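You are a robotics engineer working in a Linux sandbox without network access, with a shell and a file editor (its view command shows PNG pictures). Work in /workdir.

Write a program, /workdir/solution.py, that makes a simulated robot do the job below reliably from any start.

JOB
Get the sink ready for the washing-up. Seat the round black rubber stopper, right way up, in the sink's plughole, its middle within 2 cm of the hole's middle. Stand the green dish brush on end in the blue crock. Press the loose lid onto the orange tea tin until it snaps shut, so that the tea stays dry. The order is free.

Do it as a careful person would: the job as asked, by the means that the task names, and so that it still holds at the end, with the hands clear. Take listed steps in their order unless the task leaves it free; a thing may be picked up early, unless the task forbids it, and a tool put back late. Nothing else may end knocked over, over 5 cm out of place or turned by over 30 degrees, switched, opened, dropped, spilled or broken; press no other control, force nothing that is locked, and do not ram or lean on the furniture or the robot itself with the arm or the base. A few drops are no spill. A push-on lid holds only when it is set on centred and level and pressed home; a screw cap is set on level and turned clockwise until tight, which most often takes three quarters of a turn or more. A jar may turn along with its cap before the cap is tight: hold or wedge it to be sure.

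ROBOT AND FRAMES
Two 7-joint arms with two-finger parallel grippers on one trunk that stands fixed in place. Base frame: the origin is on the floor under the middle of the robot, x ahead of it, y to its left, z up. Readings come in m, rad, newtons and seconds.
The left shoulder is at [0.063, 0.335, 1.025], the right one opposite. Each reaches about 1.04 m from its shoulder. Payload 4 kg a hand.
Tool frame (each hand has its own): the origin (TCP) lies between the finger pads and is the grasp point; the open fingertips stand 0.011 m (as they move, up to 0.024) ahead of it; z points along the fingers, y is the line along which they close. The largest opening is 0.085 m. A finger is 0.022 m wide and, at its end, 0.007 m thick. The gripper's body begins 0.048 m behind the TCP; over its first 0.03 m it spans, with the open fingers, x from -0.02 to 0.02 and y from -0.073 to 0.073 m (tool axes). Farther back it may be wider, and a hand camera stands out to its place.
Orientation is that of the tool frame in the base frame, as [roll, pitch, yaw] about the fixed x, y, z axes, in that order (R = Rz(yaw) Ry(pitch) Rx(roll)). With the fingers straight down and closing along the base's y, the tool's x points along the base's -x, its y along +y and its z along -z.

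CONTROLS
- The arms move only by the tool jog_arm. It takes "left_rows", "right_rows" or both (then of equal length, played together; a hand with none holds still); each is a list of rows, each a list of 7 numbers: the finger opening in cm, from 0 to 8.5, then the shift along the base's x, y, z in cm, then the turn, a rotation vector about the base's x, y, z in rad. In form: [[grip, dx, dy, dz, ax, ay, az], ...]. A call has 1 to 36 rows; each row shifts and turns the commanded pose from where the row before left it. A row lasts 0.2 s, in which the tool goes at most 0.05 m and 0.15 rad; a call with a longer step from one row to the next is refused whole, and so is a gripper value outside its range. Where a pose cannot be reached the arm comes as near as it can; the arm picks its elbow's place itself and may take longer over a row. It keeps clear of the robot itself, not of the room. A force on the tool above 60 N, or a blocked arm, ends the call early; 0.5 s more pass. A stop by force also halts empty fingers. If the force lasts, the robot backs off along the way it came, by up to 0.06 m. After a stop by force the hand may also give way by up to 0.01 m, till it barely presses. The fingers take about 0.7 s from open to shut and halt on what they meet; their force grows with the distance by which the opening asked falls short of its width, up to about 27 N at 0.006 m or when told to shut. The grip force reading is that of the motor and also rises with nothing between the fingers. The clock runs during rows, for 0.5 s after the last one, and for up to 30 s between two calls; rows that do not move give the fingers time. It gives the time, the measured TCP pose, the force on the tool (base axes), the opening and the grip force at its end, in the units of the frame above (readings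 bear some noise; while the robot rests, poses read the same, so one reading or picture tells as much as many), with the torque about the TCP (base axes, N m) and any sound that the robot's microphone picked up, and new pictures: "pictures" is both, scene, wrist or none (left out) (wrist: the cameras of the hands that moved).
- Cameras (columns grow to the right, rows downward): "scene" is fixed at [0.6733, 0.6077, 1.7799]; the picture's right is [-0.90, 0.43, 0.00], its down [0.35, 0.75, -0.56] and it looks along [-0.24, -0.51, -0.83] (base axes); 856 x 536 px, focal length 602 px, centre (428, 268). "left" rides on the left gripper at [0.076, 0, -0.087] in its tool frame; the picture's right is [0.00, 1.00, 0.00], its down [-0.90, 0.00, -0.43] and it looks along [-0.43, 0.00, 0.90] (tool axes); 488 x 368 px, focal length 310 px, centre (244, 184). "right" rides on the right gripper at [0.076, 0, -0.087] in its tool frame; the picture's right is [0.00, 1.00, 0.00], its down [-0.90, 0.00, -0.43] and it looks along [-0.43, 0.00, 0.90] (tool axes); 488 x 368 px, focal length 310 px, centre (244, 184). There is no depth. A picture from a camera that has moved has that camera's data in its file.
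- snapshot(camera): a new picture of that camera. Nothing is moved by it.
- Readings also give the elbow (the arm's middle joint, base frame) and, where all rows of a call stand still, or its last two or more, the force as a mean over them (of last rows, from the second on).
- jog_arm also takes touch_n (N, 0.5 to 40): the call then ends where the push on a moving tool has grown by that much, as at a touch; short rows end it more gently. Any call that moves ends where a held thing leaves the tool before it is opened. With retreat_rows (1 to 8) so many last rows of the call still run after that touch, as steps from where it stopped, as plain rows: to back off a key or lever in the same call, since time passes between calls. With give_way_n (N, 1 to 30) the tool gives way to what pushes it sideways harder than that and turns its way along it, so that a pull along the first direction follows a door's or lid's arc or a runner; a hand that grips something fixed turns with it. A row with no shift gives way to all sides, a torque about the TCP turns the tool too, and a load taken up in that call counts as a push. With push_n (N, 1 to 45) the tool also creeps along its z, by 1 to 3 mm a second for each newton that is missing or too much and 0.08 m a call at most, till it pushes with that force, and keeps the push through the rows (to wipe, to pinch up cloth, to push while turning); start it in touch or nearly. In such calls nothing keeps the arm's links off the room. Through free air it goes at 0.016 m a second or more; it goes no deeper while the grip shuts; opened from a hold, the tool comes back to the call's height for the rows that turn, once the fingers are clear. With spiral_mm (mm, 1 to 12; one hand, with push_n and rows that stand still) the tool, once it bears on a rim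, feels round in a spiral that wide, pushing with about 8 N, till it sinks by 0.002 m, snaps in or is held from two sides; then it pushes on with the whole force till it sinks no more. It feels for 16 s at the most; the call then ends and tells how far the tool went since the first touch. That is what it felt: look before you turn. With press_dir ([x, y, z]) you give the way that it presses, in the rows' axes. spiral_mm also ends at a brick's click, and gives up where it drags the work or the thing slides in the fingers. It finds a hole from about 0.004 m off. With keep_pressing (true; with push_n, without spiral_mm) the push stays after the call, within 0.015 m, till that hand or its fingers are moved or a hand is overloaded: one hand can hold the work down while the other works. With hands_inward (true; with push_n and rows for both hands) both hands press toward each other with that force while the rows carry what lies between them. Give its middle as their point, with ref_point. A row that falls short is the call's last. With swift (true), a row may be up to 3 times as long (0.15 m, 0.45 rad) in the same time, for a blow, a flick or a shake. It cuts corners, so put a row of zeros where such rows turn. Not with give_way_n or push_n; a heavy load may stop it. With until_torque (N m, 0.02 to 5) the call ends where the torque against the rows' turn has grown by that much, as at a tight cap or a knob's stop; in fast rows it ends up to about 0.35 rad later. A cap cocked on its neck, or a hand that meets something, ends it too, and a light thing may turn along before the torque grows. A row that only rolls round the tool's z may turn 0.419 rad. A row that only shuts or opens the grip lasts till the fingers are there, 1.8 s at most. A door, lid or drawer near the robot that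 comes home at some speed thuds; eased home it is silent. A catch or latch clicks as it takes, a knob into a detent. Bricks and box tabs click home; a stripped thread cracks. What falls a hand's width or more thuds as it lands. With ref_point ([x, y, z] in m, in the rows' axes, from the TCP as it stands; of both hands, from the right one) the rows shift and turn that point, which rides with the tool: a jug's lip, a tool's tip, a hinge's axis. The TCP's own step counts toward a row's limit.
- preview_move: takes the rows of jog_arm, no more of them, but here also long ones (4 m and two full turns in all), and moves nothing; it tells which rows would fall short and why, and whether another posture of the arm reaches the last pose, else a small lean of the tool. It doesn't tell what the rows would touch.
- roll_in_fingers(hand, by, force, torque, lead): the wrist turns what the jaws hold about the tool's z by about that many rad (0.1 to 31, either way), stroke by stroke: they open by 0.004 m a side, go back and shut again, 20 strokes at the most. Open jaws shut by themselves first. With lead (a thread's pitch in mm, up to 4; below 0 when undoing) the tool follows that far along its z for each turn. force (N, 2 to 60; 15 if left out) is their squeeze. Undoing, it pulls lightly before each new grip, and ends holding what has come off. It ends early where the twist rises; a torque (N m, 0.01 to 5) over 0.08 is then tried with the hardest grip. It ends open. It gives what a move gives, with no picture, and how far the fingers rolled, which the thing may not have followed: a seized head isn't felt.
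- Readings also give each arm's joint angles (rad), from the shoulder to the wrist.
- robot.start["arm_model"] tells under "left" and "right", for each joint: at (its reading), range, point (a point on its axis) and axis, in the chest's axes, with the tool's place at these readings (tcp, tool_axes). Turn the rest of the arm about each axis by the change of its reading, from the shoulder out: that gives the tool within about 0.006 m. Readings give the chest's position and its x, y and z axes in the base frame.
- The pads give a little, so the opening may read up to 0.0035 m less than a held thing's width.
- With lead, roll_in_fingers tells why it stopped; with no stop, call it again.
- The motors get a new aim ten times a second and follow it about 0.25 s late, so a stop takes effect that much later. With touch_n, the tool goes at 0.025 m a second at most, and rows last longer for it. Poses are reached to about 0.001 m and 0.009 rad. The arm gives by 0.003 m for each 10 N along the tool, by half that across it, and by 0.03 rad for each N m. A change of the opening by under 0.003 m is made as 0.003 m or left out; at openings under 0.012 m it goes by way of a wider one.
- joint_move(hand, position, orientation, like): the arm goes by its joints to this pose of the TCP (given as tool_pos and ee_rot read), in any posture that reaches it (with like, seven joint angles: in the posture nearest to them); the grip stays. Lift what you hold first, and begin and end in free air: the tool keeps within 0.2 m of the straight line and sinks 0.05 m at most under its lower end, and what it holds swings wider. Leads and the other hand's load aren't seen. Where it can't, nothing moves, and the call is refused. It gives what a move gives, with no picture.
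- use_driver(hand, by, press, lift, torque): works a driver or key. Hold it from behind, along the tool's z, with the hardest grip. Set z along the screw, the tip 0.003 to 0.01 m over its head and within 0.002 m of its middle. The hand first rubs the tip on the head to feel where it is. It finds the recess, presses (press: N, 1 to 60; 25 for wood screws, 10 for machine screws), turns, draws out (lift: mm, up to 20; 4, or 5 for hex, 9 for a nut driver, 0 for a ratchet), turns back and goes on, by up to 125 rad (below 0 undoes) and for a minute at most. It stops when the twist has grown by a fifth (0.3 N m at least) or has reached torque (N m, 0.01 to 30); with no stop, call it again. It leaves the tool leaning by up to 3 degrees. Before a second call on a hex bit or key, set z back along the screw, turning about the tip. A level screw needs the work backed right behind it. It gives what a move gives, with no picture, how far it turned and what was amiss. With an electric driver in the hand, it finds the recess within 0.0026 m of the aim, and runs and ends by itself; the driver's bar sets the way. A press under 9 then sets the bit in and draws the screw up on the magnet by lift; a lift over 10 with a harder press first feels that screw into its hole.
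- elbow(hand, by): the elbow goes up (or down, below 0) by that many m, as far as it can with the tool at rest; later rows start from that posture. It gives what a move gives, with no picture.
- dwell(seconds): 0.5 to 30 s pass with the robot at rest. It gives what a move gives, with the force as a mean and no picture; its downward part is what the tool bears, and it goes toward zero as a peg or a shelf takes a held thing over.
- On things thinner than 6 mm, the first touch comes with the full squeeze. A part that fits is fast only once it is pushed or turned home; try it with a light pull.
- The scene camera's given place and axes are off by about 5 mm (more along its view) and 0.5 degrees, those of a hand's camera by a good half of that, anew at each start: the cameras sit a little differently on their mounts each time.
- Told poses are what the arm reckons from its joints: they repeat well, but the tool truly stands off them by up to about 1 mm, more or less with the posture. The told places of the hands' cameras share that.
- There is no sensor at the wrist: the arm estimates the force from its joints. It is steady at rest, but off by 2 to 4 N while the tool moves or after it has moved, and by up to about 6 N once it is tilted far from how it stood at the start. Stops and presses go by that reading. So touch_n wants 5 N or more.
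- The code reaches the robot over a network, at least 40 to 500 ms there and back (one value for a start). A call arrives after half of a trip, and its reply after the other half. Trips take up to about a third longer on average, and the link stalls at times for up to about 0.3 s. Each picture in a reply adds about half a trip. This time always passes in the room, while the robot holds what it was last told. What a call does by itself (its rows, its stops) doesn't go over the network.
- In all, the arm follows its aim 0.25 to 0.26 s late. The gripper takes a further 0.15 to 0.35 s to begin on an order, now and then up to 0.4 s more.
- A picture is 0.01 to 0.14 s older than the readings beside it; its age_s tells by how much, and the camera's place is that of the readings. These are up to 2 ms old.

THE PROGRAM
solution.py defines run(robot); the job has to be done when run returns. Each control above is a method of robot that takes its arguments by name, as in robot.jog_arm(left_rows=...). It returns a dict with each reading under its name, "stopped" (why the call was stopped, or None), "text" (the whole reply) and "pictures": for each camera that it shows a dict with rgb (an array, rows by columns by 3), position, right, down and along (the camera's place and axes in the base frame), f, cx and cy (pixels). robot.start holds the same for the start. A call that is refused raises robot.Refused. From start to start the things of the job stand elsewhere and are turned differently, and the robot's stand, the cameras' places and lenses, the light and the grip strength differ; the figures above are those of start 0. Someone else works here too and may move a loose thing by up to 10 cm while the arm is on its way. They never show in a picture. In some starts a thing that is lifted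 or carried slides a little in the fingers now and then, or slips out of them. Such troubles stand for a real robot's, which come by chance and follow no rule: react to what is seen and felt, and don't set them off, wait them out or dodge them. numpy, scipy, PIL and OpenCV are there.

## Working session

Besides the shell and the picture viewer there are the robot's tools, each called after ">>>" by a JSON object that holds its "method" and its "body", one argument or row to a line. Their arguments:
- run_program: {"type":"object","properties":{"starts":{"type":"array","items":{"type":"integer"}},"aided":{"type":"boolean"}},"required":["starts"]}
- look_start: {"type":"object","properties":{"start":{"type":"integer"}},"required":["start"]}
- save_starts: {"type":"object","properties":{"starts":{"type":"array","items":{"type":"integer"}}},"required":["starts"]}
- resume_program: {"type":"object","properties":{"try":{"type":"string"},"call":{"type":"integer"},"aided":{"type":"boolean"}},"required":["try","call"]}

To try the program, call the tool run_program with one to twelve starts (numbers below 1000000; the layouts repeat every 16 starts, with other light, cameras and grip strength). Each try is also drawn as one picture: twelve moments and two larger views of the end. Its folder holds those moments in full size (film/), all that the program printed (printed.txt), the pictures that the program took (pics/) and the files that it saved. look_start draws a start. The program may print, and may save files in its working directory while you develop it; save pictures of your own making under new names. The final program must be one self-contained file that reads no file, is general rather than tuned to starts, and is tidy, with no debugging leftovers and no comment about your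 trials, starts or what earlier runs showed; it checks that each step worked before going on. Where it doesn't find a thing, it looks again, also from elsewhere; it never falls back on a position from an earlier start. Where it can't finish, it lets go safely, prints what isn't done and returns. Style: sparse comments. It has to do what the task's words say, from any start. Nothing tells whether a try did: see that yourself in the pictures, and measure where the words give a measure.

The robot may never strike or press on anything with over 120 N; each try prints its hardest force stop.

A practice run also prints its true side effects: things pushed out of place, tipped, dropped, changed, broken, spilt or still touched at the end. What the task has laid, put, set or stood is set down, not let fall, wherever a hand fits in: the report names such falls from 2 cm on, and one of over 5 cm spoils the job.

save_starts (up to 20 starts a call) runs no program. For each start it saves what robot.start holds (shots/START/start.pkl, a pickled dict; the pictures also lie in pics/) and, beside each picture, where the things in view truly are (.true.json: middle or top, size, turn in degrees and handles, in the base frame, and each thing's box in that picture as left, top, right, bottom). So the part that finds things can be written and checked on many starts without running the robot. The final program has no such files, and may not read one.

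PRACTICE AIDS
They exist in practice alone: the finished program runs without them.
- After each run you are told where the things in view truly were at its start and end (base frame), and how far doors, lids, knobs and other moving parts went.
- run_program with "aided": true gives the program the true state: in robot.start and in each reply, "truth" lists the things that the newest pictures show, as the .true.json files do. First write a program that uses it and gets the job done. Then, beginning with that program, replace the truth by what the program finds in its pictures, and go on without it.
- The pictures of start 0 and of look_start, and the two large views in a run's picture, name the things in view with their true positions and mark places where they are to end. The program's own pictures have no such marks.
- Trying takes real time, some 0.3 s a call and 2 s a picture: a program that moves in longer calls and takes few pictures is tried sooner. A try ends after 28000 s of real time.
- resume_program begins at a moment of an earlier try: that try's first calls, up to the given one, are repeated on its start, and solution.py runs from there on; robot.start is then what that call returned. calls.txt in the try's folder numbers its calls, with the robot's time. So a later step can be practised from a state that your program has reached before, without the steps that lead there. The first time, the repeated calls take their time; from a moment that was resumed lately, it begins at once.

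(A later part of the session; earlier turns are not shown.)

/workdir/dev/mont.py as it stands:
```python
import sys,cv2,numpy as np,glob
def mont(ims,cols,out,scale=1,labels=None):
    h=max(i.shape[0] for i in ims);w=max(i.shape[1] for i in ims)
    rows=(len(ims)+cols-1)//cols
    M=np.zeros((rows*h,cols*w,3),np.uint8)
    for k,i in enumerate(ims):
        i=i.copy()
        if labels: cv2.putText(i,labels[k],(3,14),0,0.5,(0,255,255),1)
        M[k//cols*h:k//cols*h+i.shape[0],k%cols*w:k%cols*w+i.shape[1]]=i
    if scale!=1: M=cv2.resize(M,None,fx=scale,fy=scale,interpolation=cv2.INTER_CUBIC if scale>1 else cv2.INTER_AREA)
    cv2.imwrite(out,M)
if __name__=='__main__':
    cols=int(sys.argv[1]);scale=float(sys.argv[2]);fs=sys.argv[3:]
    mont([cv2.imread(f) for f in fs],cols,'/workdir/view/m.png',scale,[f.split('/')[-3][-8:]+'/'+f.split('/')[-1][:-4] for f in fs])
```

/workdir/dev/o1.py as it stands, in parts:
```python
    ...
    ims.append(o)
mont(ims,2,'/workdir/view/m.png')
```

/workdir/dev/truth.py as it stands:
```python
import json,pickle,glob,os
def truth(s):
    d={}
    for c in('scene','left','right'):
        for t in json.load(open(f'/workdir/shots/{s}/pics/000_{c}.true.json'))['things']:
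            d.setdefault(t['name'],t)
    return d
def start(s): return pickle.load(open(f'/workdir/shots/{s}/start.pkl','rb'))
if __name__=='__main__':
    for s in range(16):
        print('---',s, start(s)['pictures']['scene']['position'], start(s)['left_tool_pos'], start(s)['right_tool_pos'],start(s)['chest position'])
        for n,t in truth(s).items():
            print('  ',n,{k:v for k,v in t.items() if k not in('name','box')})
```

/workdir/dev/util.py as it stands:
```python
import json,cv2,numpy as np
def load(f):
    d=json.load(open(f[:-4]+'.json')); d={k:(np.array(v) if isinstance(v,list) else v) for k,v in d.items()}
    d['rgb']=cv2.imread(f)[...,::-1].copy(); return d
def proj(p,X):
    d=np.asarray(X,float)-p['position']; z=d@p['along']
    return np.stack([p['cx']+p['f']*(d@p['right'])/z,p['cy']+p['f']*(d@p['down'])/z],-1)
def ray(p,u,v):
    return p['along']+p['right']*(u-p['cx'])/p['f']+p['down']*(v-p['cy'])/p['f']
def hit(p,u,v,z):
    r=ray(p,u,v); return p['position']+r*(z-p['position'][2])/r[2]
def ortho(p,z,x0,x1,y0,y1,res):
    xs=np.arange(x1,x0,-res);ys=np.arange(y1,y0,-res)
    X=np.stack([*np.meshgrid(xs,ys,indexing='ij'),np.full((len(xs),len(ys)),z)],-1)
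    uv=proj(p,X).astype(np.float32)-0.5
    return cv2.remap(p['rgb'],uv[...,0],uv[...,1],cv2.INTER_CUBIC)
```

>>> {"method": "resume_program", "body": {
  "try": "005_start16",
  "call": 26,
  "aided": true
}}

```text
start 16: the program ran to its end; ended at 151 s after 50 calls; force stops 0; side effects: tea tin/cap is still touched; picture: runs/007_start16/film.png
truly, at the start (base frame, m): rubber sink stopper middle [0.47, -0.22, 0.627], turned -90.0 degrees; sink's plughole top [0.689, -0.337, 0.612], turned -90.0 degrees; dish brush middle [0.699, 0.24, 0.851], turned 76.0 degrees; utensil crock middle [0.377, 0.115, 0.912], turned -161.0 degrees; tea tin middle [0.591, 0.207, 0.888], turned 90.0 degrees; lid middle [0.53, 0.37, 0.841], turned -90.0 degrees
truly, at the end (base frame, m): rubber sink stopper middle [0.47, -0.22, 0.627], turned -90.0 degrees; sink's plughole top [0.689, -0.337, 0.612], turned -90.0 degrees; dish brush middle [0.699, 0.24, 0.851], turned 76.0 degrees; utensil crock middle [0.377, 0.115, 0.912], turned -161.0 degrees; tea tin middle [0.566, 0.236, 0.888], turned 95.0 degrees; lid middle [0.566, 0.237, 0.975], turned -85.0 degrees; blue peeler middle [0.977, 0.202, 0.995], turned -90.0 degrees
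 0.2301, 0.983]
left -> [0.5735 0.2301 0.983 ] err [-0.1  0.  -0.1] [-0.001  0.     0.   ] stop None F [0.5, 0.4, -2.3] w 0.0815 t 119.0
TRY 0.0 0 0.03 [-0.0004  0.      0.0169]
left -> [0.5808 0.2231 0.9827] err [ 0.4  1.1 -0.4] [ 0.008  0.003 -0.   ] stop None F [-0.8, 0.5, -2.7] w 0.0815 t 121.0
  path  [0.6, 1.1, -2.0]
    [('lid', [0.57, 0.232, 0.946], -88.0, 0), ('tea tin', [0.57, 0.233, 0.888], 92.0, 0)] [0.5696, 0.2325, 0.9559]
  path stopped in row 8 (left hand):  [0.5, 0.2, -0.2]
    [('lid', [0.57, 0.233, 0.94], -88.0, 0), ('tea tin', [0.57, 0.233, 0.888], 92.0, 0)] [0.5693, 0.233, 0.9476]
left -> [0.5693 0.233  0.9826] err [0.5 0.  0.8] [ 0.002 -0.01   0.007] stop None F [-0.2, -0.2, -2.5] w 0.0815 t 130.0
    [('lid', [0.57, 0.233, 0.976], -88.0, 1), ('tea tin', [0.57, 0.233, 0.888], 92.0, 0)] [0.5698, 0.233, 0.9834]
left -> [0.5698 0.233  0.9834] err [-0.1  0.  -0.2] [0. 0. 0.] stop None F [-0.2, -0.3, -2.6] w 0.0815 t 131.0
TRY 0.002 -0.002 -0.03 [0.0002 0.     0.0162]
left -> [0.5789 0.224  0.9821] err [-0.8  0.2 -0.7] [-0.002  0.006  0.002] stop None F [1.2, 0.2, -2.5] w 0.0815 t 132.2
  path  [-0.5, -0.7, -2.9]
    [('lid', [0.569, 0.234, 0.949], -90.0, 1), ('tea tin', [0.569, 0.233, 0.888], 91.0, 0)] [0.5685, 0.2342, 0.956]
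  path stopped in row 7 (left hand):  [-0.7, 0.2, -1.3]
    [('lid', [0.569, 0.234, 0.941], -89.0, 1), ('tea tin', [0.569, 0.233, 0.888], 91.0, 0)] [0.569, 0.2341, 0.948]
left -> [0.569  0.2341 0.983 ] err [-1.   0.3  0.3] [-0.004  0.002  0.002] stop None F [0.8, -0.1, -1.4] w 0.0815 t 140.4
    [('lid', [0.568, 0.234, 0.976], -89.0, 0), ('tea tin', [0.569, 0.234, 0.888], 91.0, 0)] [0.568, 0.2344, 0.9833]
left -> [0.568  0.2344 0.9833] err [-0.1  0.  -0.3] [-0.     0.002  0.   ] stop None F [0.8, 0.0, -1.2] w 0.0815 t 141.3
TRY 0 0 0.06 [0.0001 0.     0.017 ]
left -> [0.5766 0.2274 0.9829] err [ 0.2 -0.  -0.5] [ 0.005 -0.003 -0.003] stop None F [1.3, 0.9, -2.2] w 0.0815 t 142.5
  path  [-0.2, -0.9, -2.6]
    [('lid', [0.565, 0.237, 0.95], -85.0, 0), ('tea tin', [0.566, 0.237, 0.888], 95.0, 0)] [0.565, 0.237, 0.9571]
  path stopped in row 7 (left hand):  [-0.4, -0.4, -1.3]
    [('lid', [0.566, 0.236, 0.94], -85.0, 0), ('tea tin', [0.566, 0.236, 0.888], 95.0, 0)] [0.5658, 0.2367, 0.9479]
left -> [0.5658 0.2367 0.9829] err [0.1 0.1 0.1] [-0.002  0.002  0.001] stop None F [-0.5, -0.1, -2.7] w 0.0815 t 150.7
    [('lid', [0.566, 0.237, 0.975], -85.0, 0), ('tea tin', [0.566, 0.236, 0.888], 95.0, 0)] [0.5659, 0.2368, 0.983]
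```

```bash
cd /workdir; R=$(ls -d runs/* | tail -1); grep -v "^left ->" $R/printed.txt | sed "s/  */ /g; s/'//g" | cut -c1-200
```

```text
TRY 0 0 0 [-0.0004 0. 0.0165]
 path [1.4, 0.9, 0.6]
 [(lid, [0.587, 0.21, 0.95], -90.0, 0), (tea tin, [0.588, 0.21, 0.888], 90.0, 0)] [0.5876, 0.2109, 0.9571]
 path stopped in row 8 (left hand): [0.4, 0.8, 0.7]
 [(lid, [0.589, 0.21, 0.94], -90.0, 0), (tea tin, [0.588, 0.21, 0.888], 90.0, 0)] [0.5887, 0.2103, 0.9476]
 [(lid, [0.589, 0.21, 0.975], -90.0, 0), (tea tin, [0.588, 0.21, 0.888], 90.0, 0)] [0.5889, 0.2104, 0.982]
TRY 0.003 0 0 [0.0002 0. 0.0161]
 path [-0.1, 0.8, -1.4]
 [(lid, [0.588, 0.213, 0.949], -90.0, 0), (tea tin, [0.588, 0.212, 0.888], 90.0, 0)] [0.5879, 0.213, 0.9562]
 path stopped in row 7 (left hand): [-0.5, 0.5, -0.8]
 [(lid, [0.588, 0.212, 0.94], -90.0, 0), (tea tin, [0.588, 0.212, 0.888], 90.0, 0)] [0.5884, 0.2126, 0.9475]
 [(lid, [0.587, 0.213, 0.975], -90.0, 0), (tea tin, [0.588, 0.212, 0.888], 90.0, 0)] [0.5878, 0.2131, 0.9827]
TRY 0 0.003 0 [-0.0008 0. 0.0166]
 path [0.0, 0.4, -2.7]
 [(lid, [0.584, 0.219, 0.949], -90.0, 0), (tea tin, [0.585, 0.218, 0.888], 90.0, 0)] [0.5848, 0.2192, 0.9558]
 path stopped in row 7 (left hand): [0.5, 0.5, -0.9]
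 [(lid, [0.585, 0.218, 0.94], -90.0, 0), (tea tin, [0.585, 0.218, 0.888], 90.0, 0)] [0.5852, 0.2189, 0.9478]
 [(lid, [0.585, 0.218, 0.976], -90.0, 0), (tea tin, [0.585, 0.218, 0.889], 90.0, 0)] [0.5852, 0.2179, 0.9831]
TRY -0.003 -0.003 0 [-0.0001 0. 0.0158]
 path [0.6, -0.4, -1.8]
 [(lid, [0.579, 0.218, 0.948], -90.0, 0), (tea tin, [0.579, 0.219, 0.888], 90.0, 0)] [0.5789, 0.2186, 0.9552]
 path stopped in row 7 (left hand): [0.0, -0.5, -0.2]
 [(lid, [0.579, 0.218, 0.94], -90.0, 0), (tea tin, [0.579, 0.218, 0.888], 90.0, 0)] [0.5797, 0.2185, 0.9476]
 [(lid, [0.579, 0.218, 0.975], -90.0, 0), (tea tin, [0.579, 0.218, 0.888], 90.0, 0)] [0.5793, 0.2179, 0.9826]
TRY 0.003 0.003 0 [-0.0002 0. 0.0164]
 path [0.5, 0.4, -2.9]
 [(lid, [0.578, 0.225, 0.948], -90.0, 0), (tea tin, [0.578, 0.224, 0.888], 90.0, 0)] [0.5779, 0.2253, 0.9555]
 path stopped in row 8 (left hand): [0.3, 1.1, -3.1]
 [(lid, [0.579, 0.224, 0.94], -90.0, 0), (tea tin, [0.579, 0.224, 0.888], 90.0, 0)] [0.5792, 0.2246, 0.9476]
 [(lid, [0.579, 0.223, 0.975], -90.0, 0), (tea tin, [0.579, 0.224, 0.888], 90.0, 0)] [0.5788, 0.224, 0.9826]
TRY -0.003 0.003 0 [0.0003 0. 0.0163]
 path [-0.1, -1.0, 0.5]
 [(lid, [0.572, 0.231, 0.95], -90.0, 0), (tea tin, [0.573, 0.23, 0.888], 90.0, 0)] [0.5727, 0.2314, 0.957]
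 path stopped in row 7 (left hand): [-0.3, 0.0, 0.9]
 [(lid, [0.572, 0.23, 0.94], -90.0, 0), (tea tin, [0.573, 0.23, 0.888], 90.0, 0)] [0.5726, 0.2306, 0.9478]
 [(lid, [0.572, 0.23, 0.976], -90.0, 0), (tea tin, [0.573, 0.23, 0.888], 90.0, 0)] [0.5725, 0.2308, 0.9826]
TRY 0.003 -0.003 0 [-0.0005 0. 0.0164]
 path [0.0, 0.0, -2.2]
 [(lid, [0.572, 0.23, 0.949], -90.0, 0), (tea tin, [0.573, 0.23, 0.888], 90.0, 0)] [0.5722, 0.2308, 0.956]
 path stopped in row 7 (left hand): [-0.3, -0.6, 0.3]
 [(lid, [0.573, 0.23, 0.94], -90.0, 0), (tea tin, [0.573, 0.23, 0.888], 90.0, 0)] [0.5731, 0.2303, 0.9476]
 [(lid, [0.573, 0.23, 0.976], -90.0, 0), (tea tin, [0.573, 0.23, 0.888], 90.0, 0)] [0.5735, 0.2301, 0.983]
TRY 0.0 0 0.03 [-0.0004 0. 0.0169]
 path [0.6, 1.1, -2.0]
 [(lid, [0.57, 0.232, 0.946], -88.0, 0), (tea tin, [0.57, 0.233, 0.888], 92.0, 0)] [0.5696, 0.2325, 0.9559]
 path stopped in row 8 (left hand): [0.5, 0.2, -0.2]
 [(lid, [0.57, 0.233, 0.94], -88.0, 0), (tea tin, [0.57, 0.233, 0.888], 92.0, 0)] [0.5693, 0.233, 0.9476]
 [(lid, [0.57, 0.233, 0.976], -88.0, 1), (tea tin, [0.57, 0.233, 0.888], 92.0, 0)] [0.5698, 0.233, 0.9834]
TRY 0.002 -0.002 -0.03 [0.0002 0. 0.0162]
 path [-0.5, -0.7, -2.9]
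 [(lid, [0.569, 0.234, 0.949], -90.0, 1), (tea tin, [0.569, 0.233, 0.888], 91.0, 0)] [0.5685, 0.2342, 0.956]
 path stopped in row 7 (left hand): [-0.7, 0.2, -1.3]
 [(lid, [0.569, 0.234, 0.941], -89.0, 1), (tea tin, [0.569, 0.233, 0.888], 91.0, 0)] [0.569, 0.2341, 0.948]
 [(lid, [0.568, 0.234, 0.976], -89.0, 0), (tea tin, [0.569, 0.234, 0.888], 91.0, 0)] [0.568, 0.2344, 0.9833]
TRY 0 0 0.06 [0.0001 0. 0.017 ]
 path [-0.2, -0.9, -2.6]
 [(lid, [0.565, 0.237, 0.95], -85.0, 0), (tea tin, [0.566, 0.237, 0.888], 95.0, 0)] [0.565, 0.237, 0.9571]
 path stopped in row 7 (left hand): [-0.4, -0.4, -1.3]
 [(lid, [0.566, 0.236, 0.94], -85.0, 0), (tea tin, [0.566, 0.236, 0.888], 95.0, 0)] [0.5658, 0.2367, 0.9479]
 [(lid, [0.566, 0.237, 0.975], -85.0, 0), (tea tin, [0.566, 0.236, 0.888], 95.0, 0)] [0.5659, 0.2368, 0.983]
```

```bash
cd /workdir/dev; cat > o2.py <<'E'
from util import *; from truth import *; from mont import mont
R='/workdir/runs/002_start0/pics/'
def patch(f,z,c,half,res,step,yaw=0,hy=None):
    p=load(R+f+'.png'); hy=hy or half
    a=np.arange(-half,half,res)+res/2; b=np.arange(-hy,hy,res)+res/2
    U,V=np.meshgrid(a,b); cs,sn=np.cos(yaw),np.sin(yaw)
    X=np.stack([c[0]+cs*U+sn*V,c[1]+sn*U-cs*V,np.full(U.shape,z)],-1)
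    uv=proj(p,X).astype(np.float32)-0.5
    o=cv2.remap(p['rgb'],uv[...,0],uv[...,1],cv2.INTER_CUBIC)[...,::-1].copy()
    g=o.copy()
    for k in np.arange(-40,41)*step:
        i=int(round((k+half)/res)); j=int(round((k+hy)/res)); col=(0,0,255) if abs(k)<1e-9 else (255,255,0)
        cv2.line(g,(i,0),(i,2000),col,1); cv2.line(g,(0,j),(2000,j),col,1)
    return cv2.addWeighted(o,0.75,g,0.25,0)
a=[patch('004_left',0.848,(0.53,0.37),0.055,0.00025,0.01),patch('008_left',0.945,(0.591,0.207),0.055,0.00025,0.01),patch('015_left',0.992,(0.377,0.115),0.077,0.00035,0.01),patch('022_right',0.612,(0.689,-0.337),0.055,0.00025,0.01)]
b=[patch('010_left',0.855,(0.699,0.24),0.132,0.0003,0.01,np.radians(76),0.066),patch('018_right',0.62,(0.689-0.1,-0.337),0.286,0.0013,0.05),patch('018_right',0.832,(0.689-0.1,-0.337),0.286,0.0013,0.05)]
a=[x[:440,:440] for x in a]; b=[b[0][:440,:880],b[1][:440,:440],b[2][:440,:440]]
cv2.imwrite('/workdir/view/m.png',np.vstack([np.hstack(a),np.hstack(b)]))
E
python3 o2.py
```

```text
(no output)
```

View /workdir/view/m.png

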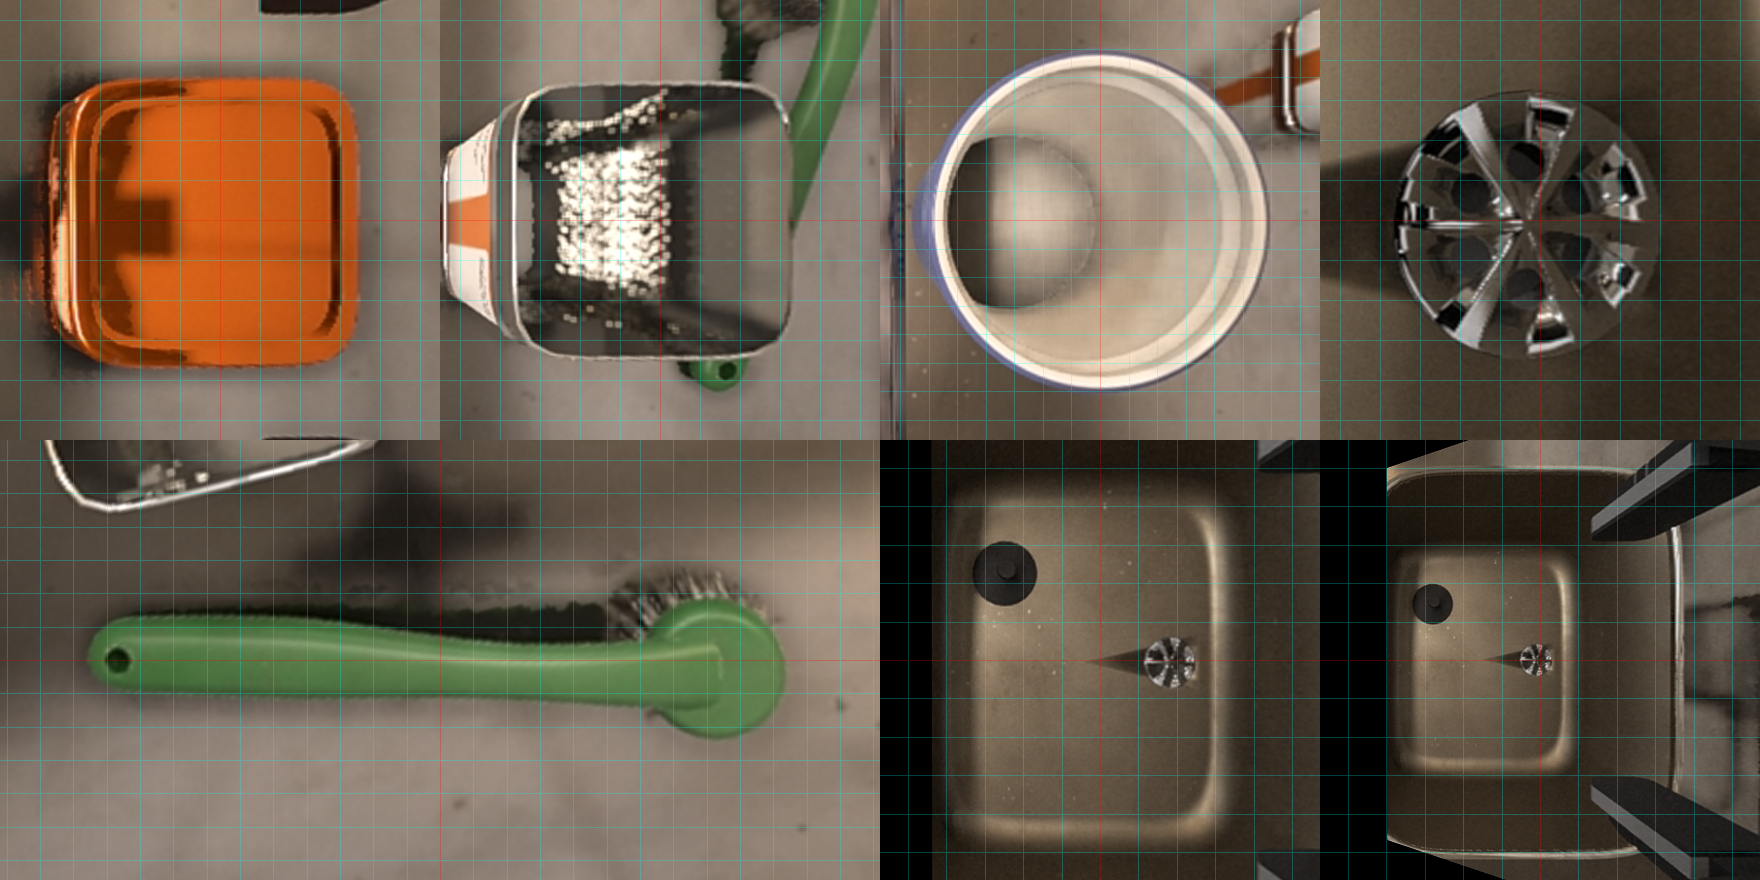

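```bash
cd /workdir/dev; cat > o3.py <<'E'
from util import *; from truth import *; from mont import mont
from scipy.spatial.transform import Rotation as Rot
ims=[]
for s,h in((0,'left'),(2,'left'),(6,'right'),(10,'right')):
    S=start(s);p=S['pictures'][h]; R=Rot.from_euler('xyz',S[h+'_ee_rot']).as_matrix(); t=np.array(S[h+'_tool_pos'])
    im=(255*(p['rgb'][...,::-1]/255.)**0.6).astype(np.uint8); k=2
    im=cv2.resize(im,None,fx=k,fy=k,interpolation=cv2.INTER_CUBIC)
    for sg in(-1,1):
        for x in(-.011,.011):
            for y in(.0425,.049):
                for z in(.011,-.0265):
                    u=proj(p,t+R@[x,sg*y,z])*k; cv2.circle(im,tuple(map(int,u)),2,(0,0,255),-1)
    ims.append(im[420:736,60:900])
mont(ims,2,'/workdir/view/a.png')
def hand(w):
    tip=0.024-0.013*(w/0.085)**2.5
    b=[(x,s*(w/2+0.005),tip-z,0.006) for s in(-1,1) for x in(-0.006,0.006) for z in(0.006,0.018,0.03)]
    b+=[(x,s*(w/2+0.02),tip-0.048,0.014) for s in(-1,1) for x in(-.006,.006)]
    b+=[(0,s*(w/4+0.038),tip/2-0.068,0.016) for s in(-1,1)]+[(0,s*0.056,-0.082,0.018) for s in(-1,1)]
    b+=[(0,0,-0.085,0.038),(0,0,-0.12,0.042),(0,0,-0.16,0.047),(0,0,-0.2,0.047),(0,0,-0.24,0.05),(0,0,-0.28,0.055),(0.082,0,-0.1,0.03),(0.06,0.025,-0.165,0.03),(0.06,-0.025,-0.165,0.03)]
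    return np.array(b)
ims=[]
for s,h in((4,'left'),(7,'left'),(1,'right'),(3,'left')):
    S=start(s);p=S['pictures']['scene']; R=Rot.from_euler('xyz',S[h+'_ee_rot']).as_matrix(); t=np.array(S[h+'_tool_pos'])
    im=(255*(p['rgb'][...,::-1]/255.)**0.7).astype(np.uint8); c=proj(p,t+R@[0.02,0,-0.09]); d=(t-p['position'])@p['along']; k=d*2.3
    im=cv2.warpAffine(im,np.array([[k,0,210-k*c[0]],[0,k,230-k*c[1]]]),(420,460),flags=cv2.INTER_CUBIC)
    for x,y,z,r in hand(0.085):
        X=t+R@[x,y,z];u=(proj(p,X)-c)*k+[210,230]; cv2.circle(im,tuple(map(int,u)),int(r*k*p['f']/((X-p['position'])@p['along'])),(0,255,0),1)
    ims.append(im)
mont(ims,4,'/workdir/view/b.png')
cv2.imwrite('/workdir/view/m.png',np.vstack([cv2.imread('/workdir/view/a.png'),cv2.imread('/workdir/view/b.png')]))
E
python3 o3.py
```

```text
(no output)
```

View /workdir/view/m.png

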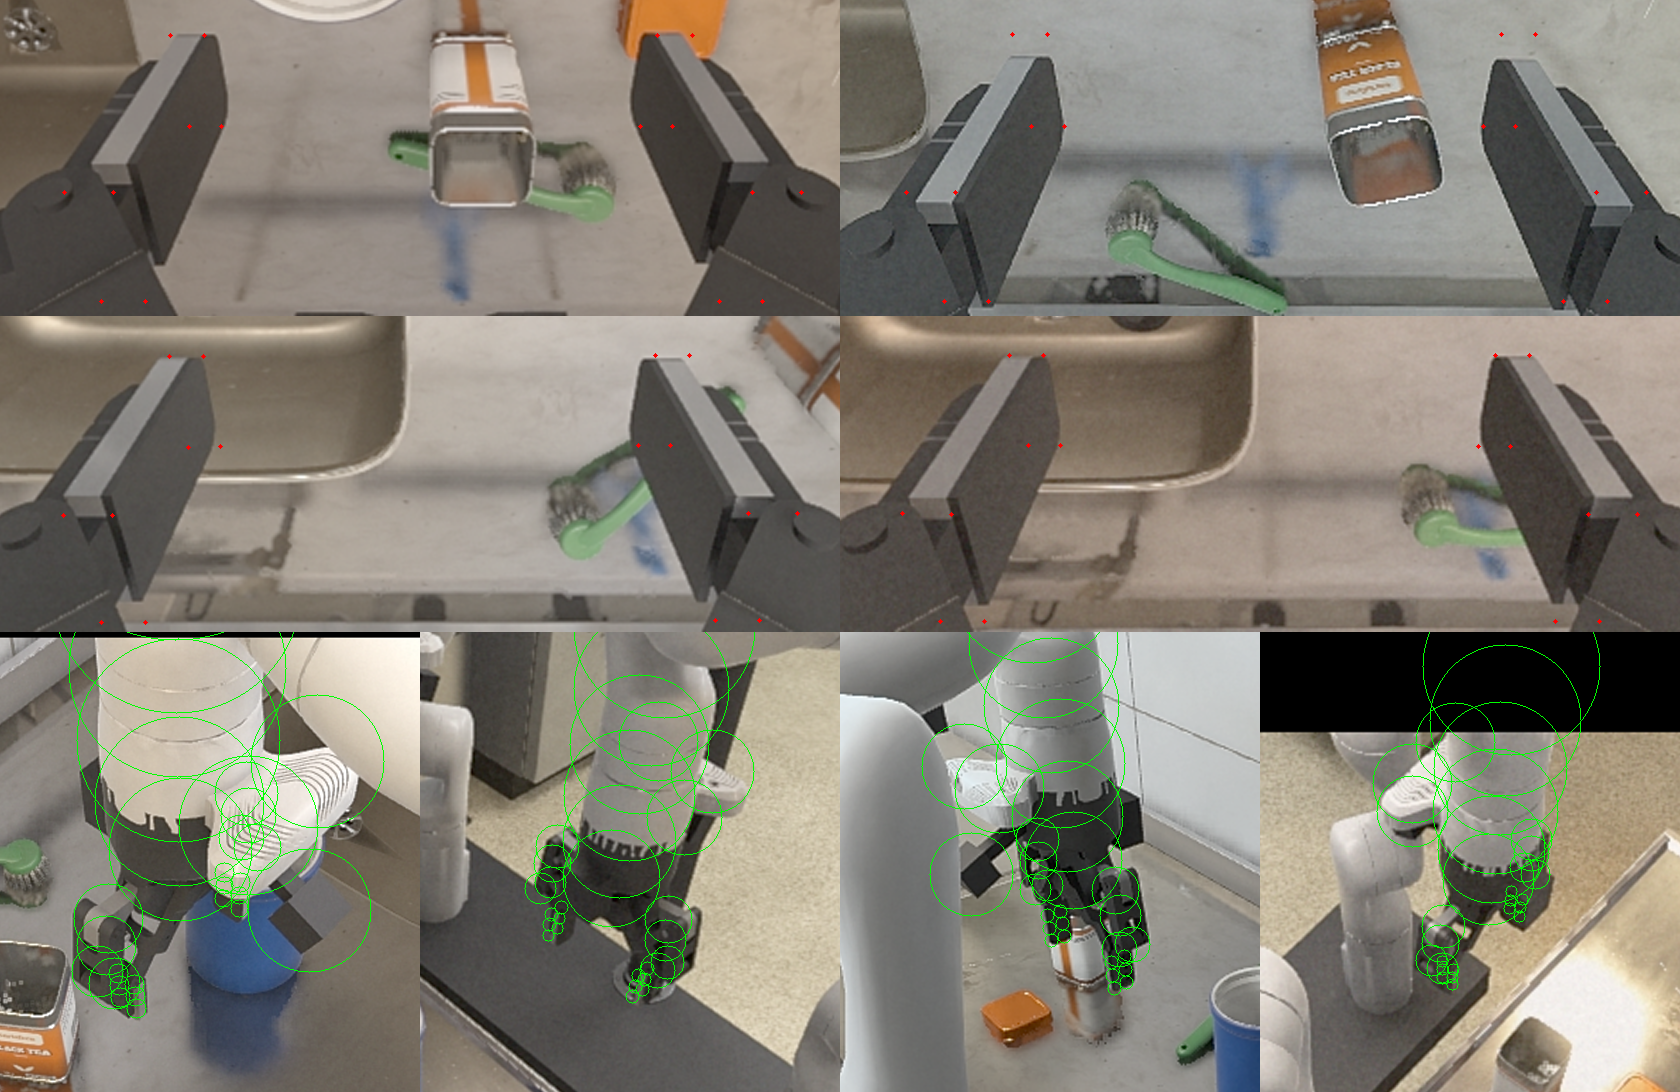

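```bash
cd /workdir/dev; cat > p0_head.py <<'E'
"""Get the sink ready: stopper in the plughole, lid on the tea tin, brush in the crock."""
from collections import namedtuple
from itertools import product

import cv2
import numpy as np
from scipy.ndimage import map_coordinates
from scipy.optimize import least_squares
from scipy.sparse.csgraph import dijkstra
from scipy.spatial.transform import Rotation as Rot

X, Y, Z = np.eye(3)
COUNTER, BASIN = 0.832, 0.611
CAMERA = np.array([0.076, 0, -0.087])
CAMERA_PITCH = 0.445

Shape = namedtuple('Shape', 'half corner top')
SHAPES = {
    'plughole': Shape(0.033, 0.033, 0.001),
    'stopper': Shape(0.0425, 0.0425, 0.003),
    'lid': Shape(0.0362, 0.016, 0.016),
    'tin': Shape(0.0345, 0.014, 0.113),
    'crock': Shape(0.057, 0.057, 0.160),
}
# pos is the middle of the thing's foot; a brush's yaw points to its head.
Thing = namedtuple('Thing', 'pos yaw score')


def turn(axis, angle):
    return Rot.from_rotvec(np.multiply(axis, angle)).as_matrix()


def heading(yaw):
    return np.array([np.cos(yaw), np.sin(yaw), 0.0])


def unit(v):
    return v / np.maximum(np.linalg.norm(v, axis=-1, keepdims=True), 1e-9)


def gap(a, b):
    return float(np.linalg.norm(np.subtract(a, b)[:2]))


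def downward(yaw):
    """Tool frame with the fingers straight down and the camera on the side of yaw."""
    return turn(Z, yaw) @ np.diag([1.0, -1.0, -1.0])


E
cat > p1_vision.py <<'E'
# ---------------------------------------------------------------- vision

def outline(shape, count=80):
    """Points and counter-clockwise tangents of a rounded square about the origin."""
    a = (np.arange(count) + 0.5) * 2 * np.pi / count
    far = np.stack([np.cos(a), np.sin(a), 0 * a], 1)
    flat = shape.half - shape.corner
    points = far * shape.half
    for _ in range(8):
        core = np.clip(points, -flat, flat)
        normals = unit(points - core)
        points = points + far * (shape.corner - np.linalg.norm(points - core, axis=1))[:, None]
    return points, np.cross(Z, normals)


class View:
    """A picture with its camera's pose, its colour cues and the pixels that nothing hides."""

    def __init__(self, picture, shift=0.0, balls=()):
        self.eye = np.array(picture['position']) + shift
        self.axes = np.array([picture[k] for k in ('right', 'down', 'along')])
        self.f = picture['f']
        self.centre = np.array([picture['cx'], picture['cy']]) - 0.5
        rgb = cv2.GaussianBlur(np.asarray(picture['rgb'], np.float32), (0, 0), 0.7)
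        r, g, b = cv2.split(rgb)
        self.log = np.log(rgb + 15)
        self.light = self.log.mean(2)
        self.orange = np.minimum((r - g) / (r + 12), 0.7 * (r - b) / (r + 12))
        self.green = (g - np.maximum(r, b)) / (g + 40)
        self.blue = (b - np.maximum(r, g)) / (b + 20)
        self.rubber = 2.5 * (b - r) / (b + r + 15) - self.light
        self.free = np.ones(r.shape, np.float32)
        for *middle, radius in balls:
            depth = (middle - self.eye) @ self.axes[2]
            if depth > radius + 0.01:
                u, v = np.clip(self.project(middle), -5000, 5000)
                cv2.circle(self.free, (int(u), int(v)), int(1.1 * self.f * radius / depth) + 2, 0, -1)

    def project(self, points):
        local = (points - self.eye) @ self.axes.T
        return self.centre + self.f * local[..., :2] / np.maximum(local[..., 2:], 1e-3)

    def meet(self, pixels, point, normal):
        """Where the rays of these pixels meet a plane."""
        rays = (pixels - self.centre) / self.f @ self.axes[:2] + self.axes[2]
        return self.eye + rays * ((point - self.eye) @ normal / (rays @ normal))[..., None]

    def sample(self, image, pixels, mode='constant'):
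        return map_coordinates(image, [pixels[..., 1], pixels[..., 0]], order=1, mode=mode)

    def sees(self, points):
        return self.sample(self.free, self.project(points)) > 0.99

    def warp(self, image, grid, border=cv2.BORDER_REPLICATE):
        return cv2.remap(image, self.project(grid).astype(np.float32), None, cv2.INTER_LINEAR, borderMode=border)


def fit_edges(view, model, start, spread, image, signed=True, least=0.03, reach=8):
    """Fit model(parameters) -> (points, tangents) to the edges of image.

    With signed, the image has to fall from the left of a tangent to its right.
    Gives the parameters and, for each point, whether it is in view and whether it lies on an edge.
    """
    start, spread = np.array(start, float), np.array(spread, float)

    def profiles(params, offsets, shift=0.0):
        points, tangents = model(params)
        pixels = view.project(points)
        along = unit(view.project(points + 1e-4 * tangents) - pixels)
        normals = np.stack([-along[:, 1], along[:, 0]], 1)
        probes = pixels[:, None] + shift + normals[:, None] * offsets[:, None]
        fall = (view.sample(image, probes - normals[:, None], 'nearest')
                - view.sample(image, probes + normals[:, None], 'nearest'))
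        return pixels, normals, fall if signed else np.abs(fall), view.sees(points)

    shifts = np.array(list(product(np.arange(-reach, reach + 1.0), repeat=2)))
    _, _, fall, seen = profiles(start, np.zeros(1), shifts[:, None, None])
    shift = shifts[(np.tanh(fall[..., 0] / (5 * least)) * seen).sum(1).argmax()]
    params = start
    for width in (5, 3, 2):
        offsets = np.arange(-width, width + 0.01, 0.25)
        pixels, normals, fall, seen = profiles(params, offsets, shift)
        best = (fall * np.exp(-0.5 * (offsets / width) ** 2)).argmax(1)
        edge = seen & (fall[np.arange(len(best)), best] > least) & (np.abs(offsets[best]) < width)
        goals = pixels + shift + normals * offsets[best, None]

        def miss(p):
            return ((view.project(model(p)[0]) - goals) * normals).sum(1)

        params = least_squares(lambda p: np.r_[miss(p)[edge], (p - start) / spread], params,
                               loss='soft_l1', f_scale=0.5, x_scale=spread).x
        shift = 0.0
    return params, seen, edge & (np.abs(miss(params)) < 1.5)


# Edges of the open finger pad on the +y side, in the tool frame, brighter side to the left.
PAD_EDGES = np.array([
    [(0.011, 0.0425, -0.021), (0.011, 0.0425, 0.005)],
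    [(0.011, 0.049, -0.004), (0.011, 0.049, -0.021)],
    [(-0.011, 0.0425, 0.005), (-0.011, 0.0425, -0.021)],
    [(0.006, 0.0425, 0.011), (-0.006, 0.0425, 0.011)],
    [(0.011, 0.048, -0.0245), (0.011, 0.0435, -0.0245)],
])


def camera_error(views, poses):
    """How far a hand camera sits from its told place (tool axes), judged by the open fingers."""
    edges = np.concatenate([PAD_EDGES, PAD_EDGES[:, ::-1] * [1, -1, 1]])
    points = np.concatenate([np.linspace(a, b, 10) for a, b in edges])
    tangents = np.repeat(unit(edges[:, 0] - edges[:, 1]), 10, 0)
    errors = []
    for view, (p, R) in zip(views, poses):
        error, _, on = fit_edges(view, lambda e: (p + (points - e) @ R.T, tangents @ R.T),
                                 np.zeros(3), [0.005] * 3, view.light, least=0.05, reach=22)
        if on.mean() > 0.6:
            errors.append(error)
    return np.median(errors, 0) if errors else np.zeros(3)


def ground_grid(low, high, z, step):
    xs, ys = (np.arange(low[i], high[i], step) for i in (0, 1))
    return np.stack(np.broadcast_arrays(xs[None], ys[:, None], z), -1)


def correlate(image, points, weights, step):
    """At each cell, the weighted mean of image over points (relative to the cell)."""
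    cells = np.round(points[:, :2] / step).astype(int)
    size = np.abs(cells).max()
    kernel = np.zeros((2 * size + 1,) * 2, np.float32)
    np.add.at(kernel, (cells[:, 1] + size, cells[:, 0] + size), np.divide(weights, len(points)))
    return cv2.filter2D(image, -1, kernel, borderType=cv2.BORDER_CONSTANT)


def ramp(value, low, high):
    return np.clip((value - low) / (high - low), 0, 1)


def match_outline(view, name, floor, low, high, step=0.002):
    """The best places for a thing in a top view of the region, by its outline and its colour."""
    shape = SHAPES[name]
    grid = ground_grid(np.subtract(low, 0.07), np.add(high, 0.07), floor + shape.top, step)
    free = cv2.erode((view.warp(view.free, grid, cv2.BORDER_CONSTANT) > 0.99).astype(np.float32), None)
    flat = view.warp(view.log, grid)
    gx, gy = (cv2.Sobel(flat, -1, *d, scale=0.25) for d in ((1, 0), (0, 1)))
    cos2, sin2, power = (cv2.GaussianBlur(t.mean(2), (0, 0), 0.9)
                         for t in (gx * gx - gy * gy, 2 * gx * gy, gx * gx + gy * gy))
    cos2, sin2 = (t * free / (power + 0.06 ** 2) for t in (cos2, sin2))
    points, tangents = outline(shape)
    inner = np.concatenate([points * k for k in (0.3, 0.55, 0.8)])

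    def mean(image, where):
        return correlate(image * free, where, 1, step) / (correlate(free, where, 1, step) + 1e-3)

    if name in ('lid', 'tin'):
        orange = ramp(view.warp(view.orange, grid), 0.25, 0.4)
        inside = mean(orange, inner)
        cue = ramp(inside - mean(orange, points * 1.45), -0.1, 0.5) if name == 'lid' else ramp(inside, 0.7, 0.35)
    elif name == 'crock':
        blue = ramp(view.warp(view.blue, grid), 0.05, 0.2)
        around = np.concatenate([points * k for k in (1.03, 1.1, 1.2)])
        cue = ramp(mean(blue, around) - mean(blue, inner), -0.1, 0.1)
    elif name == 'stopper':
        rubber = view.warp(view.rubber, grid)
        cue = ramp(mean(rubber, inner) - mean(rubber, points * 1.25), 0.1, 0.6)
    else:
        busy = np.sqrt(power)
        cue = ramp(mean(busy, inner) - mean(busy, points * 1.6), 0.0, 0.12)
    yaws = np.arange(18) * np.pi / 36 if shape.corner < shape.half else [0.0]
    scores = []
    for yaw in yaws:
        at = points @ turn(Z, yaw).T
        twice = 2 * (np.arctan2(tangents[:, 1], tangents[:, 0]) + yaw)
        edge = -correlate(cos2, at, np.cos(twice), step) - correlate(sin2, at, np.sin(twice), step)
        scores.append(edge / np.maximum(correlate(free, at, 1, step), 0.75))
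    score = np.max(scores, 0) * cue
    score[np.any((grid[..., :2] < low) | (grid[..., :2] > high), -1)] = 0
    cell = np.unravel_index(score.argmax(), score.shape)
    return Thing(grid[cell] - shape.top * Z, yaws[np.argmax(scores, 0)[cell]], float(score[cell]))
E
cat > tv.py <<'E'
import numpy as np,sys
exec(open('/workdir/dev/p0_head.py').read()+open('/workdir/dev/p1_vision.py').read())
from truth import *
np.set_printoptions(precision=2,suppress=True,linewidth=170)
def pose(S,h): return np.array(S[h+'_tool_pos']),Rot.from_euler('xyz',S[h+'_ee_rot']).as_matrix()
if __name__=='__main__':
    E=[]
    for s in range(16):
        S=start(s)
        for h in('left','right'):
            v=View(S['pictures'][h]); e=camera_error([v],[pose(S,h)]); E.append(e)
    E=np.array(E)*1000; print(E.T, E.mean(0),E.std(0))
E
python3 tv.py
```

```text
[[ 0.   -3.49 -1.75  2.5   3.3  -0.21  0.35  0.   -3.45  0.    0.42  0.49 -1.79 -0.22 -1.47  1.1   4.4   0.73  1.1   1.32 -2.66 -1.19  0.33  2.62 -0.41  0.    4.12
   0.    0.    0.68  0.    2.24]
 [ 0.    2.13  2.23 -2.    0.42  0.83  3.07  0.   -0.48  0.    2.11 -0.56  0.17  1.69  0.98 -0.88  1.65  3.79 -0.31  1.86  2.18 -0.11  5.86  1.66 -1.87  0.   -0.08
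   0.    0.    0.08  0.    0.51]
 [ 0.   -0.33  1.78 -0.23  0.8  -1.5   0.33  0.    1.52  0.    1.    1.44 -1.49 -1.    2.97  2.18  0.3   1.18  1.11  2.16  0.67  0.09 -0.    0.48  1.62  0.    1.72
   0.    0.    1.1   0.   -0.61]] [0.28 0.78 0.54] [1.85 1.58 1.04]
```

```bash
cd /workdir/dev; cat > tv2.py <<'E'
from tv import *
from mont import mont
edges = np.concatenate([PAD_EDGES, PAD_EDGES[:, ::-1] * [1, -1, 1]])
points = np.concatenate([np.linspace(a, b, 10) for a, b in edges])
tangents = np.repeat(unit(edges[:, 0] - edges[:, 1]), 10, 0)
ims=[];ON=[];PR=[];E=[]
for s in range(16):
    S=start(s)
    for h in('left','right'):
        v=View(S['pictures'][h]); p,R=pose(S,h)
        m=lambda e: (p + (points - e) @ R.T, tangents @ R.T)
        e,seen,on=fit_edges(v,m,np.zeros(3),[0.005]*3,v.light,least=0.05,reach=22)
        ON.append(on.reshape(10,10).mean(1));E.append(e)
        P,T=m(e); px=v.project(P); al=unit(v.project(P+1e-4*T)-px); n=np.stack([-al[:,1],al[:,0]],1)
        off=np.arange(-8,8.1,1); pr=px[:,None]+n[:,None]*off[:,None]
        PR.append((v.sample(v.light,pr-n[:,None])-v.sample(v.light,pr+n[:,None])).reshape(10,10,-1).mean(1))
        if s<2:
            im=cv2.resize((255*(S['pictures'][h]['rgb'][...,::-1]/255.)**0.6).astype(np.uint8),None,fx=2,fy=2)
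            for u,o in zip(px,on): cv2.circle(im,tuple(int(x) for x in (u+0.5)*2),1,(0,255,0) if o else (0,0,255),-1)
            ims.append(im[420:736,100:880])
print(np.mean(ON,0)); print(np.mean(ON,1)); print((np.mean(PR,0)*100).astype(int)); E=np.array(E)*1000; print(E.mean(0),E.std(0))
mont(ims,2,'/workdir/view/m.png')
E
python3 tv2.py
```

```text
[0.34 0.97 0.98 0.79 0.45 0.15 0.89 0.89 0.57 0.44]
[0.44 0.65 0.65 0.8  0.88 0.65 0.65 0.43 0.64 0.33 0.75 0.63 0.74 0.71 0.67 0.66 0.83 0.74 0.63 0.62 0.78 0.81 0.77 0.64 0.64 0.51 0.69 0.46 0.46 0.74 0.48 0.65]
[[  0   0   1  18  48  54  31  13  14  15   8   1   0   0   0  -1  -3]
 [  0   0   0   0   0   1  13  44  62  36   4  -3  -4  -7 -13 -25 -42]
 [  0   0   0   0   0   0   9  43  76  58  16   0   0   0   0   0   0]
 [  0   1   1   0   0   9  34  59  58  30   7   3   8   9   5   1   0]
 [ -6  -6  -5  -4  -1   1   3   9  17  19  13   8  12  19  17   9   4]
 [  0   0   2  16  44  52  29   9   3   1   0   0   0   0   0   0  -1]
 [  0   0   0   1   3   5  13  41  61  37   5  -1   0  -4  -8 -12 -18]
 [  0   0   0   0   0   1   8  29  47  32   8   1   1   0   0   0   0]
 [  0   0   2   4   5  10  18  23  23  14   4   3   5   3   1   0   1]
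 [ -5  -5  -5  -4  -2   0   4  11  15  10   5   5   9  13  10   5   3]]
[-0.12  0.96  0.61] [2.22 1.83 1.11]
```

```bash
cd /workdir/dev; cat > tv3.py <<'E'
import tv
from tv import *
D=[]
for s in range(16):
    S=start(s)
    for h in('left','right'): D.append((View(S['pictures'][h]),pose(S,h)))
PE=PAD_EDGES.copy(); PE[0,:,1]+=0.0011; PE[4,:,1]=[0.048,0.0445]
dirs=[1,1,1,2,2]
for it in range(5):
    edges = np.concatenate([PE, PE[:, ::-1] * [1, -1, 1]])
    points = np.concatenate([np.linspace(a, b, 10) for a, b in edges])
    tangents = np.repeat(unit(edges[:, 0] - edges[:, 1]), 10, 0)
    ON=[];PR=[];E=[]
    for v,(p,R) in D:
        m=lambda e: (p + (points - e) @ R.T, tangents @ R.T)
        e,seen,on=fit_edges(v,m,np.zeros(3),[0.005]*3,v.light,least=0.05,reach=22)
        ON.append(on.reshape(10,10).mean(1));E.append(e)
        P,T=m(e); px=v.project(P); al=unit(v.project(P+1e-4*T)-px); n=np.stack([-al[:,1],al[:,0]],1)
        off=np.arange(-4,4.1,0.1); pr=px[:,None]+n[:,None]*off[:,None]
        PR.append((v.sample(v.light,pr-n[:,None])-v.sample(v.light,pr+n[:,None])).reshape(10,10,-1).mean(1))
    M=np.mean(PR,0); o=off[(M[:5]+M[5:]).argmax(1)]
    for k in range(5):
        d=np.eye(3)[dirs[k]]*1e-3; sl=slice(10*k,10*k+10)
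        g=((v.project(P[sl]+R@d)-px[sl])*n[sl]).sum(1).mean(); PE[k]+=d*o[k]/g
    E=np.array(E); print(o,np.mean(ON,0),np.mean(ON,1).min(),E.mean(0)*1000,E.std(0)*1000)
print(np.array2string(PE.reshape(5,6),precision=4)); print(np.mean(ON,1))
E
python3 tv3.py
```

```text
[-0.3 -0.1  0.1 -0.6  0.4] [0.99 0.98 0.98 0.71 0.38 0.99 0.99 0.98 0.59 0.36] 0.4699999999999999 [-0.09  0.94  0.76] [2.24 1.86 1.39]
[-0.1  0.1  0.1 -0.8  0.7] [0.98 0.98 0.98 0.75 0.61 0.99 0.99 0.99 0.72 0.61] 0.5 [-0.03  0.94  0.96] [2.24 1.86 1.48]
[0.  0.  0.  0.  0.1] [0.98 0.98 0.99 0.78 0.78 0.99 0.99 0.99 0.79 0.73] 0.5 [-0.01  0.93  1.05] [2.23 1.87 1.63]
[0.  0.1 0.  0.  0. ] [0.98 0.98 0.98 0.78 0.75 0.99 0.99 0.98 0.79 0.7 ] 0.5 [-0.01  0.94  1.02] [2.24 1.87 1.62]
[0.  0.  0.  0.  0.1] [0.98 0.98 0.98 0.78 0.77 0.99 0.99 0.99 0.79 0.71] 0.5 [0.01 0.94 1.05] [2.24 1.87 1.62]
[[ 0.011   0.0438 -0.021   0.011   0.0438  0.005 ]
 [ 0.011   0.049  -0.004   0.011   0.049  -0.021 ]
 [-0.011   0.0426  0.005  -0.011   0.0426 -0.021 ]
 [ 0.006   0.0425  0.0123 -0.006   0.0425  0.0123]
 [ 0.011   0.048  -0.025   0.011   0.0445 -0.025 ]]
[0.64 1.   1.   1.   1.   0.84 1.   0.61 1.   0.6  1.   1.   1.   1.   0.88 1.   1.   1.   1.   1.   1.   1.   1.   0.99 1.   0.58 0.99 0.58 0.5  1.   0.58 0.9 ]
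```

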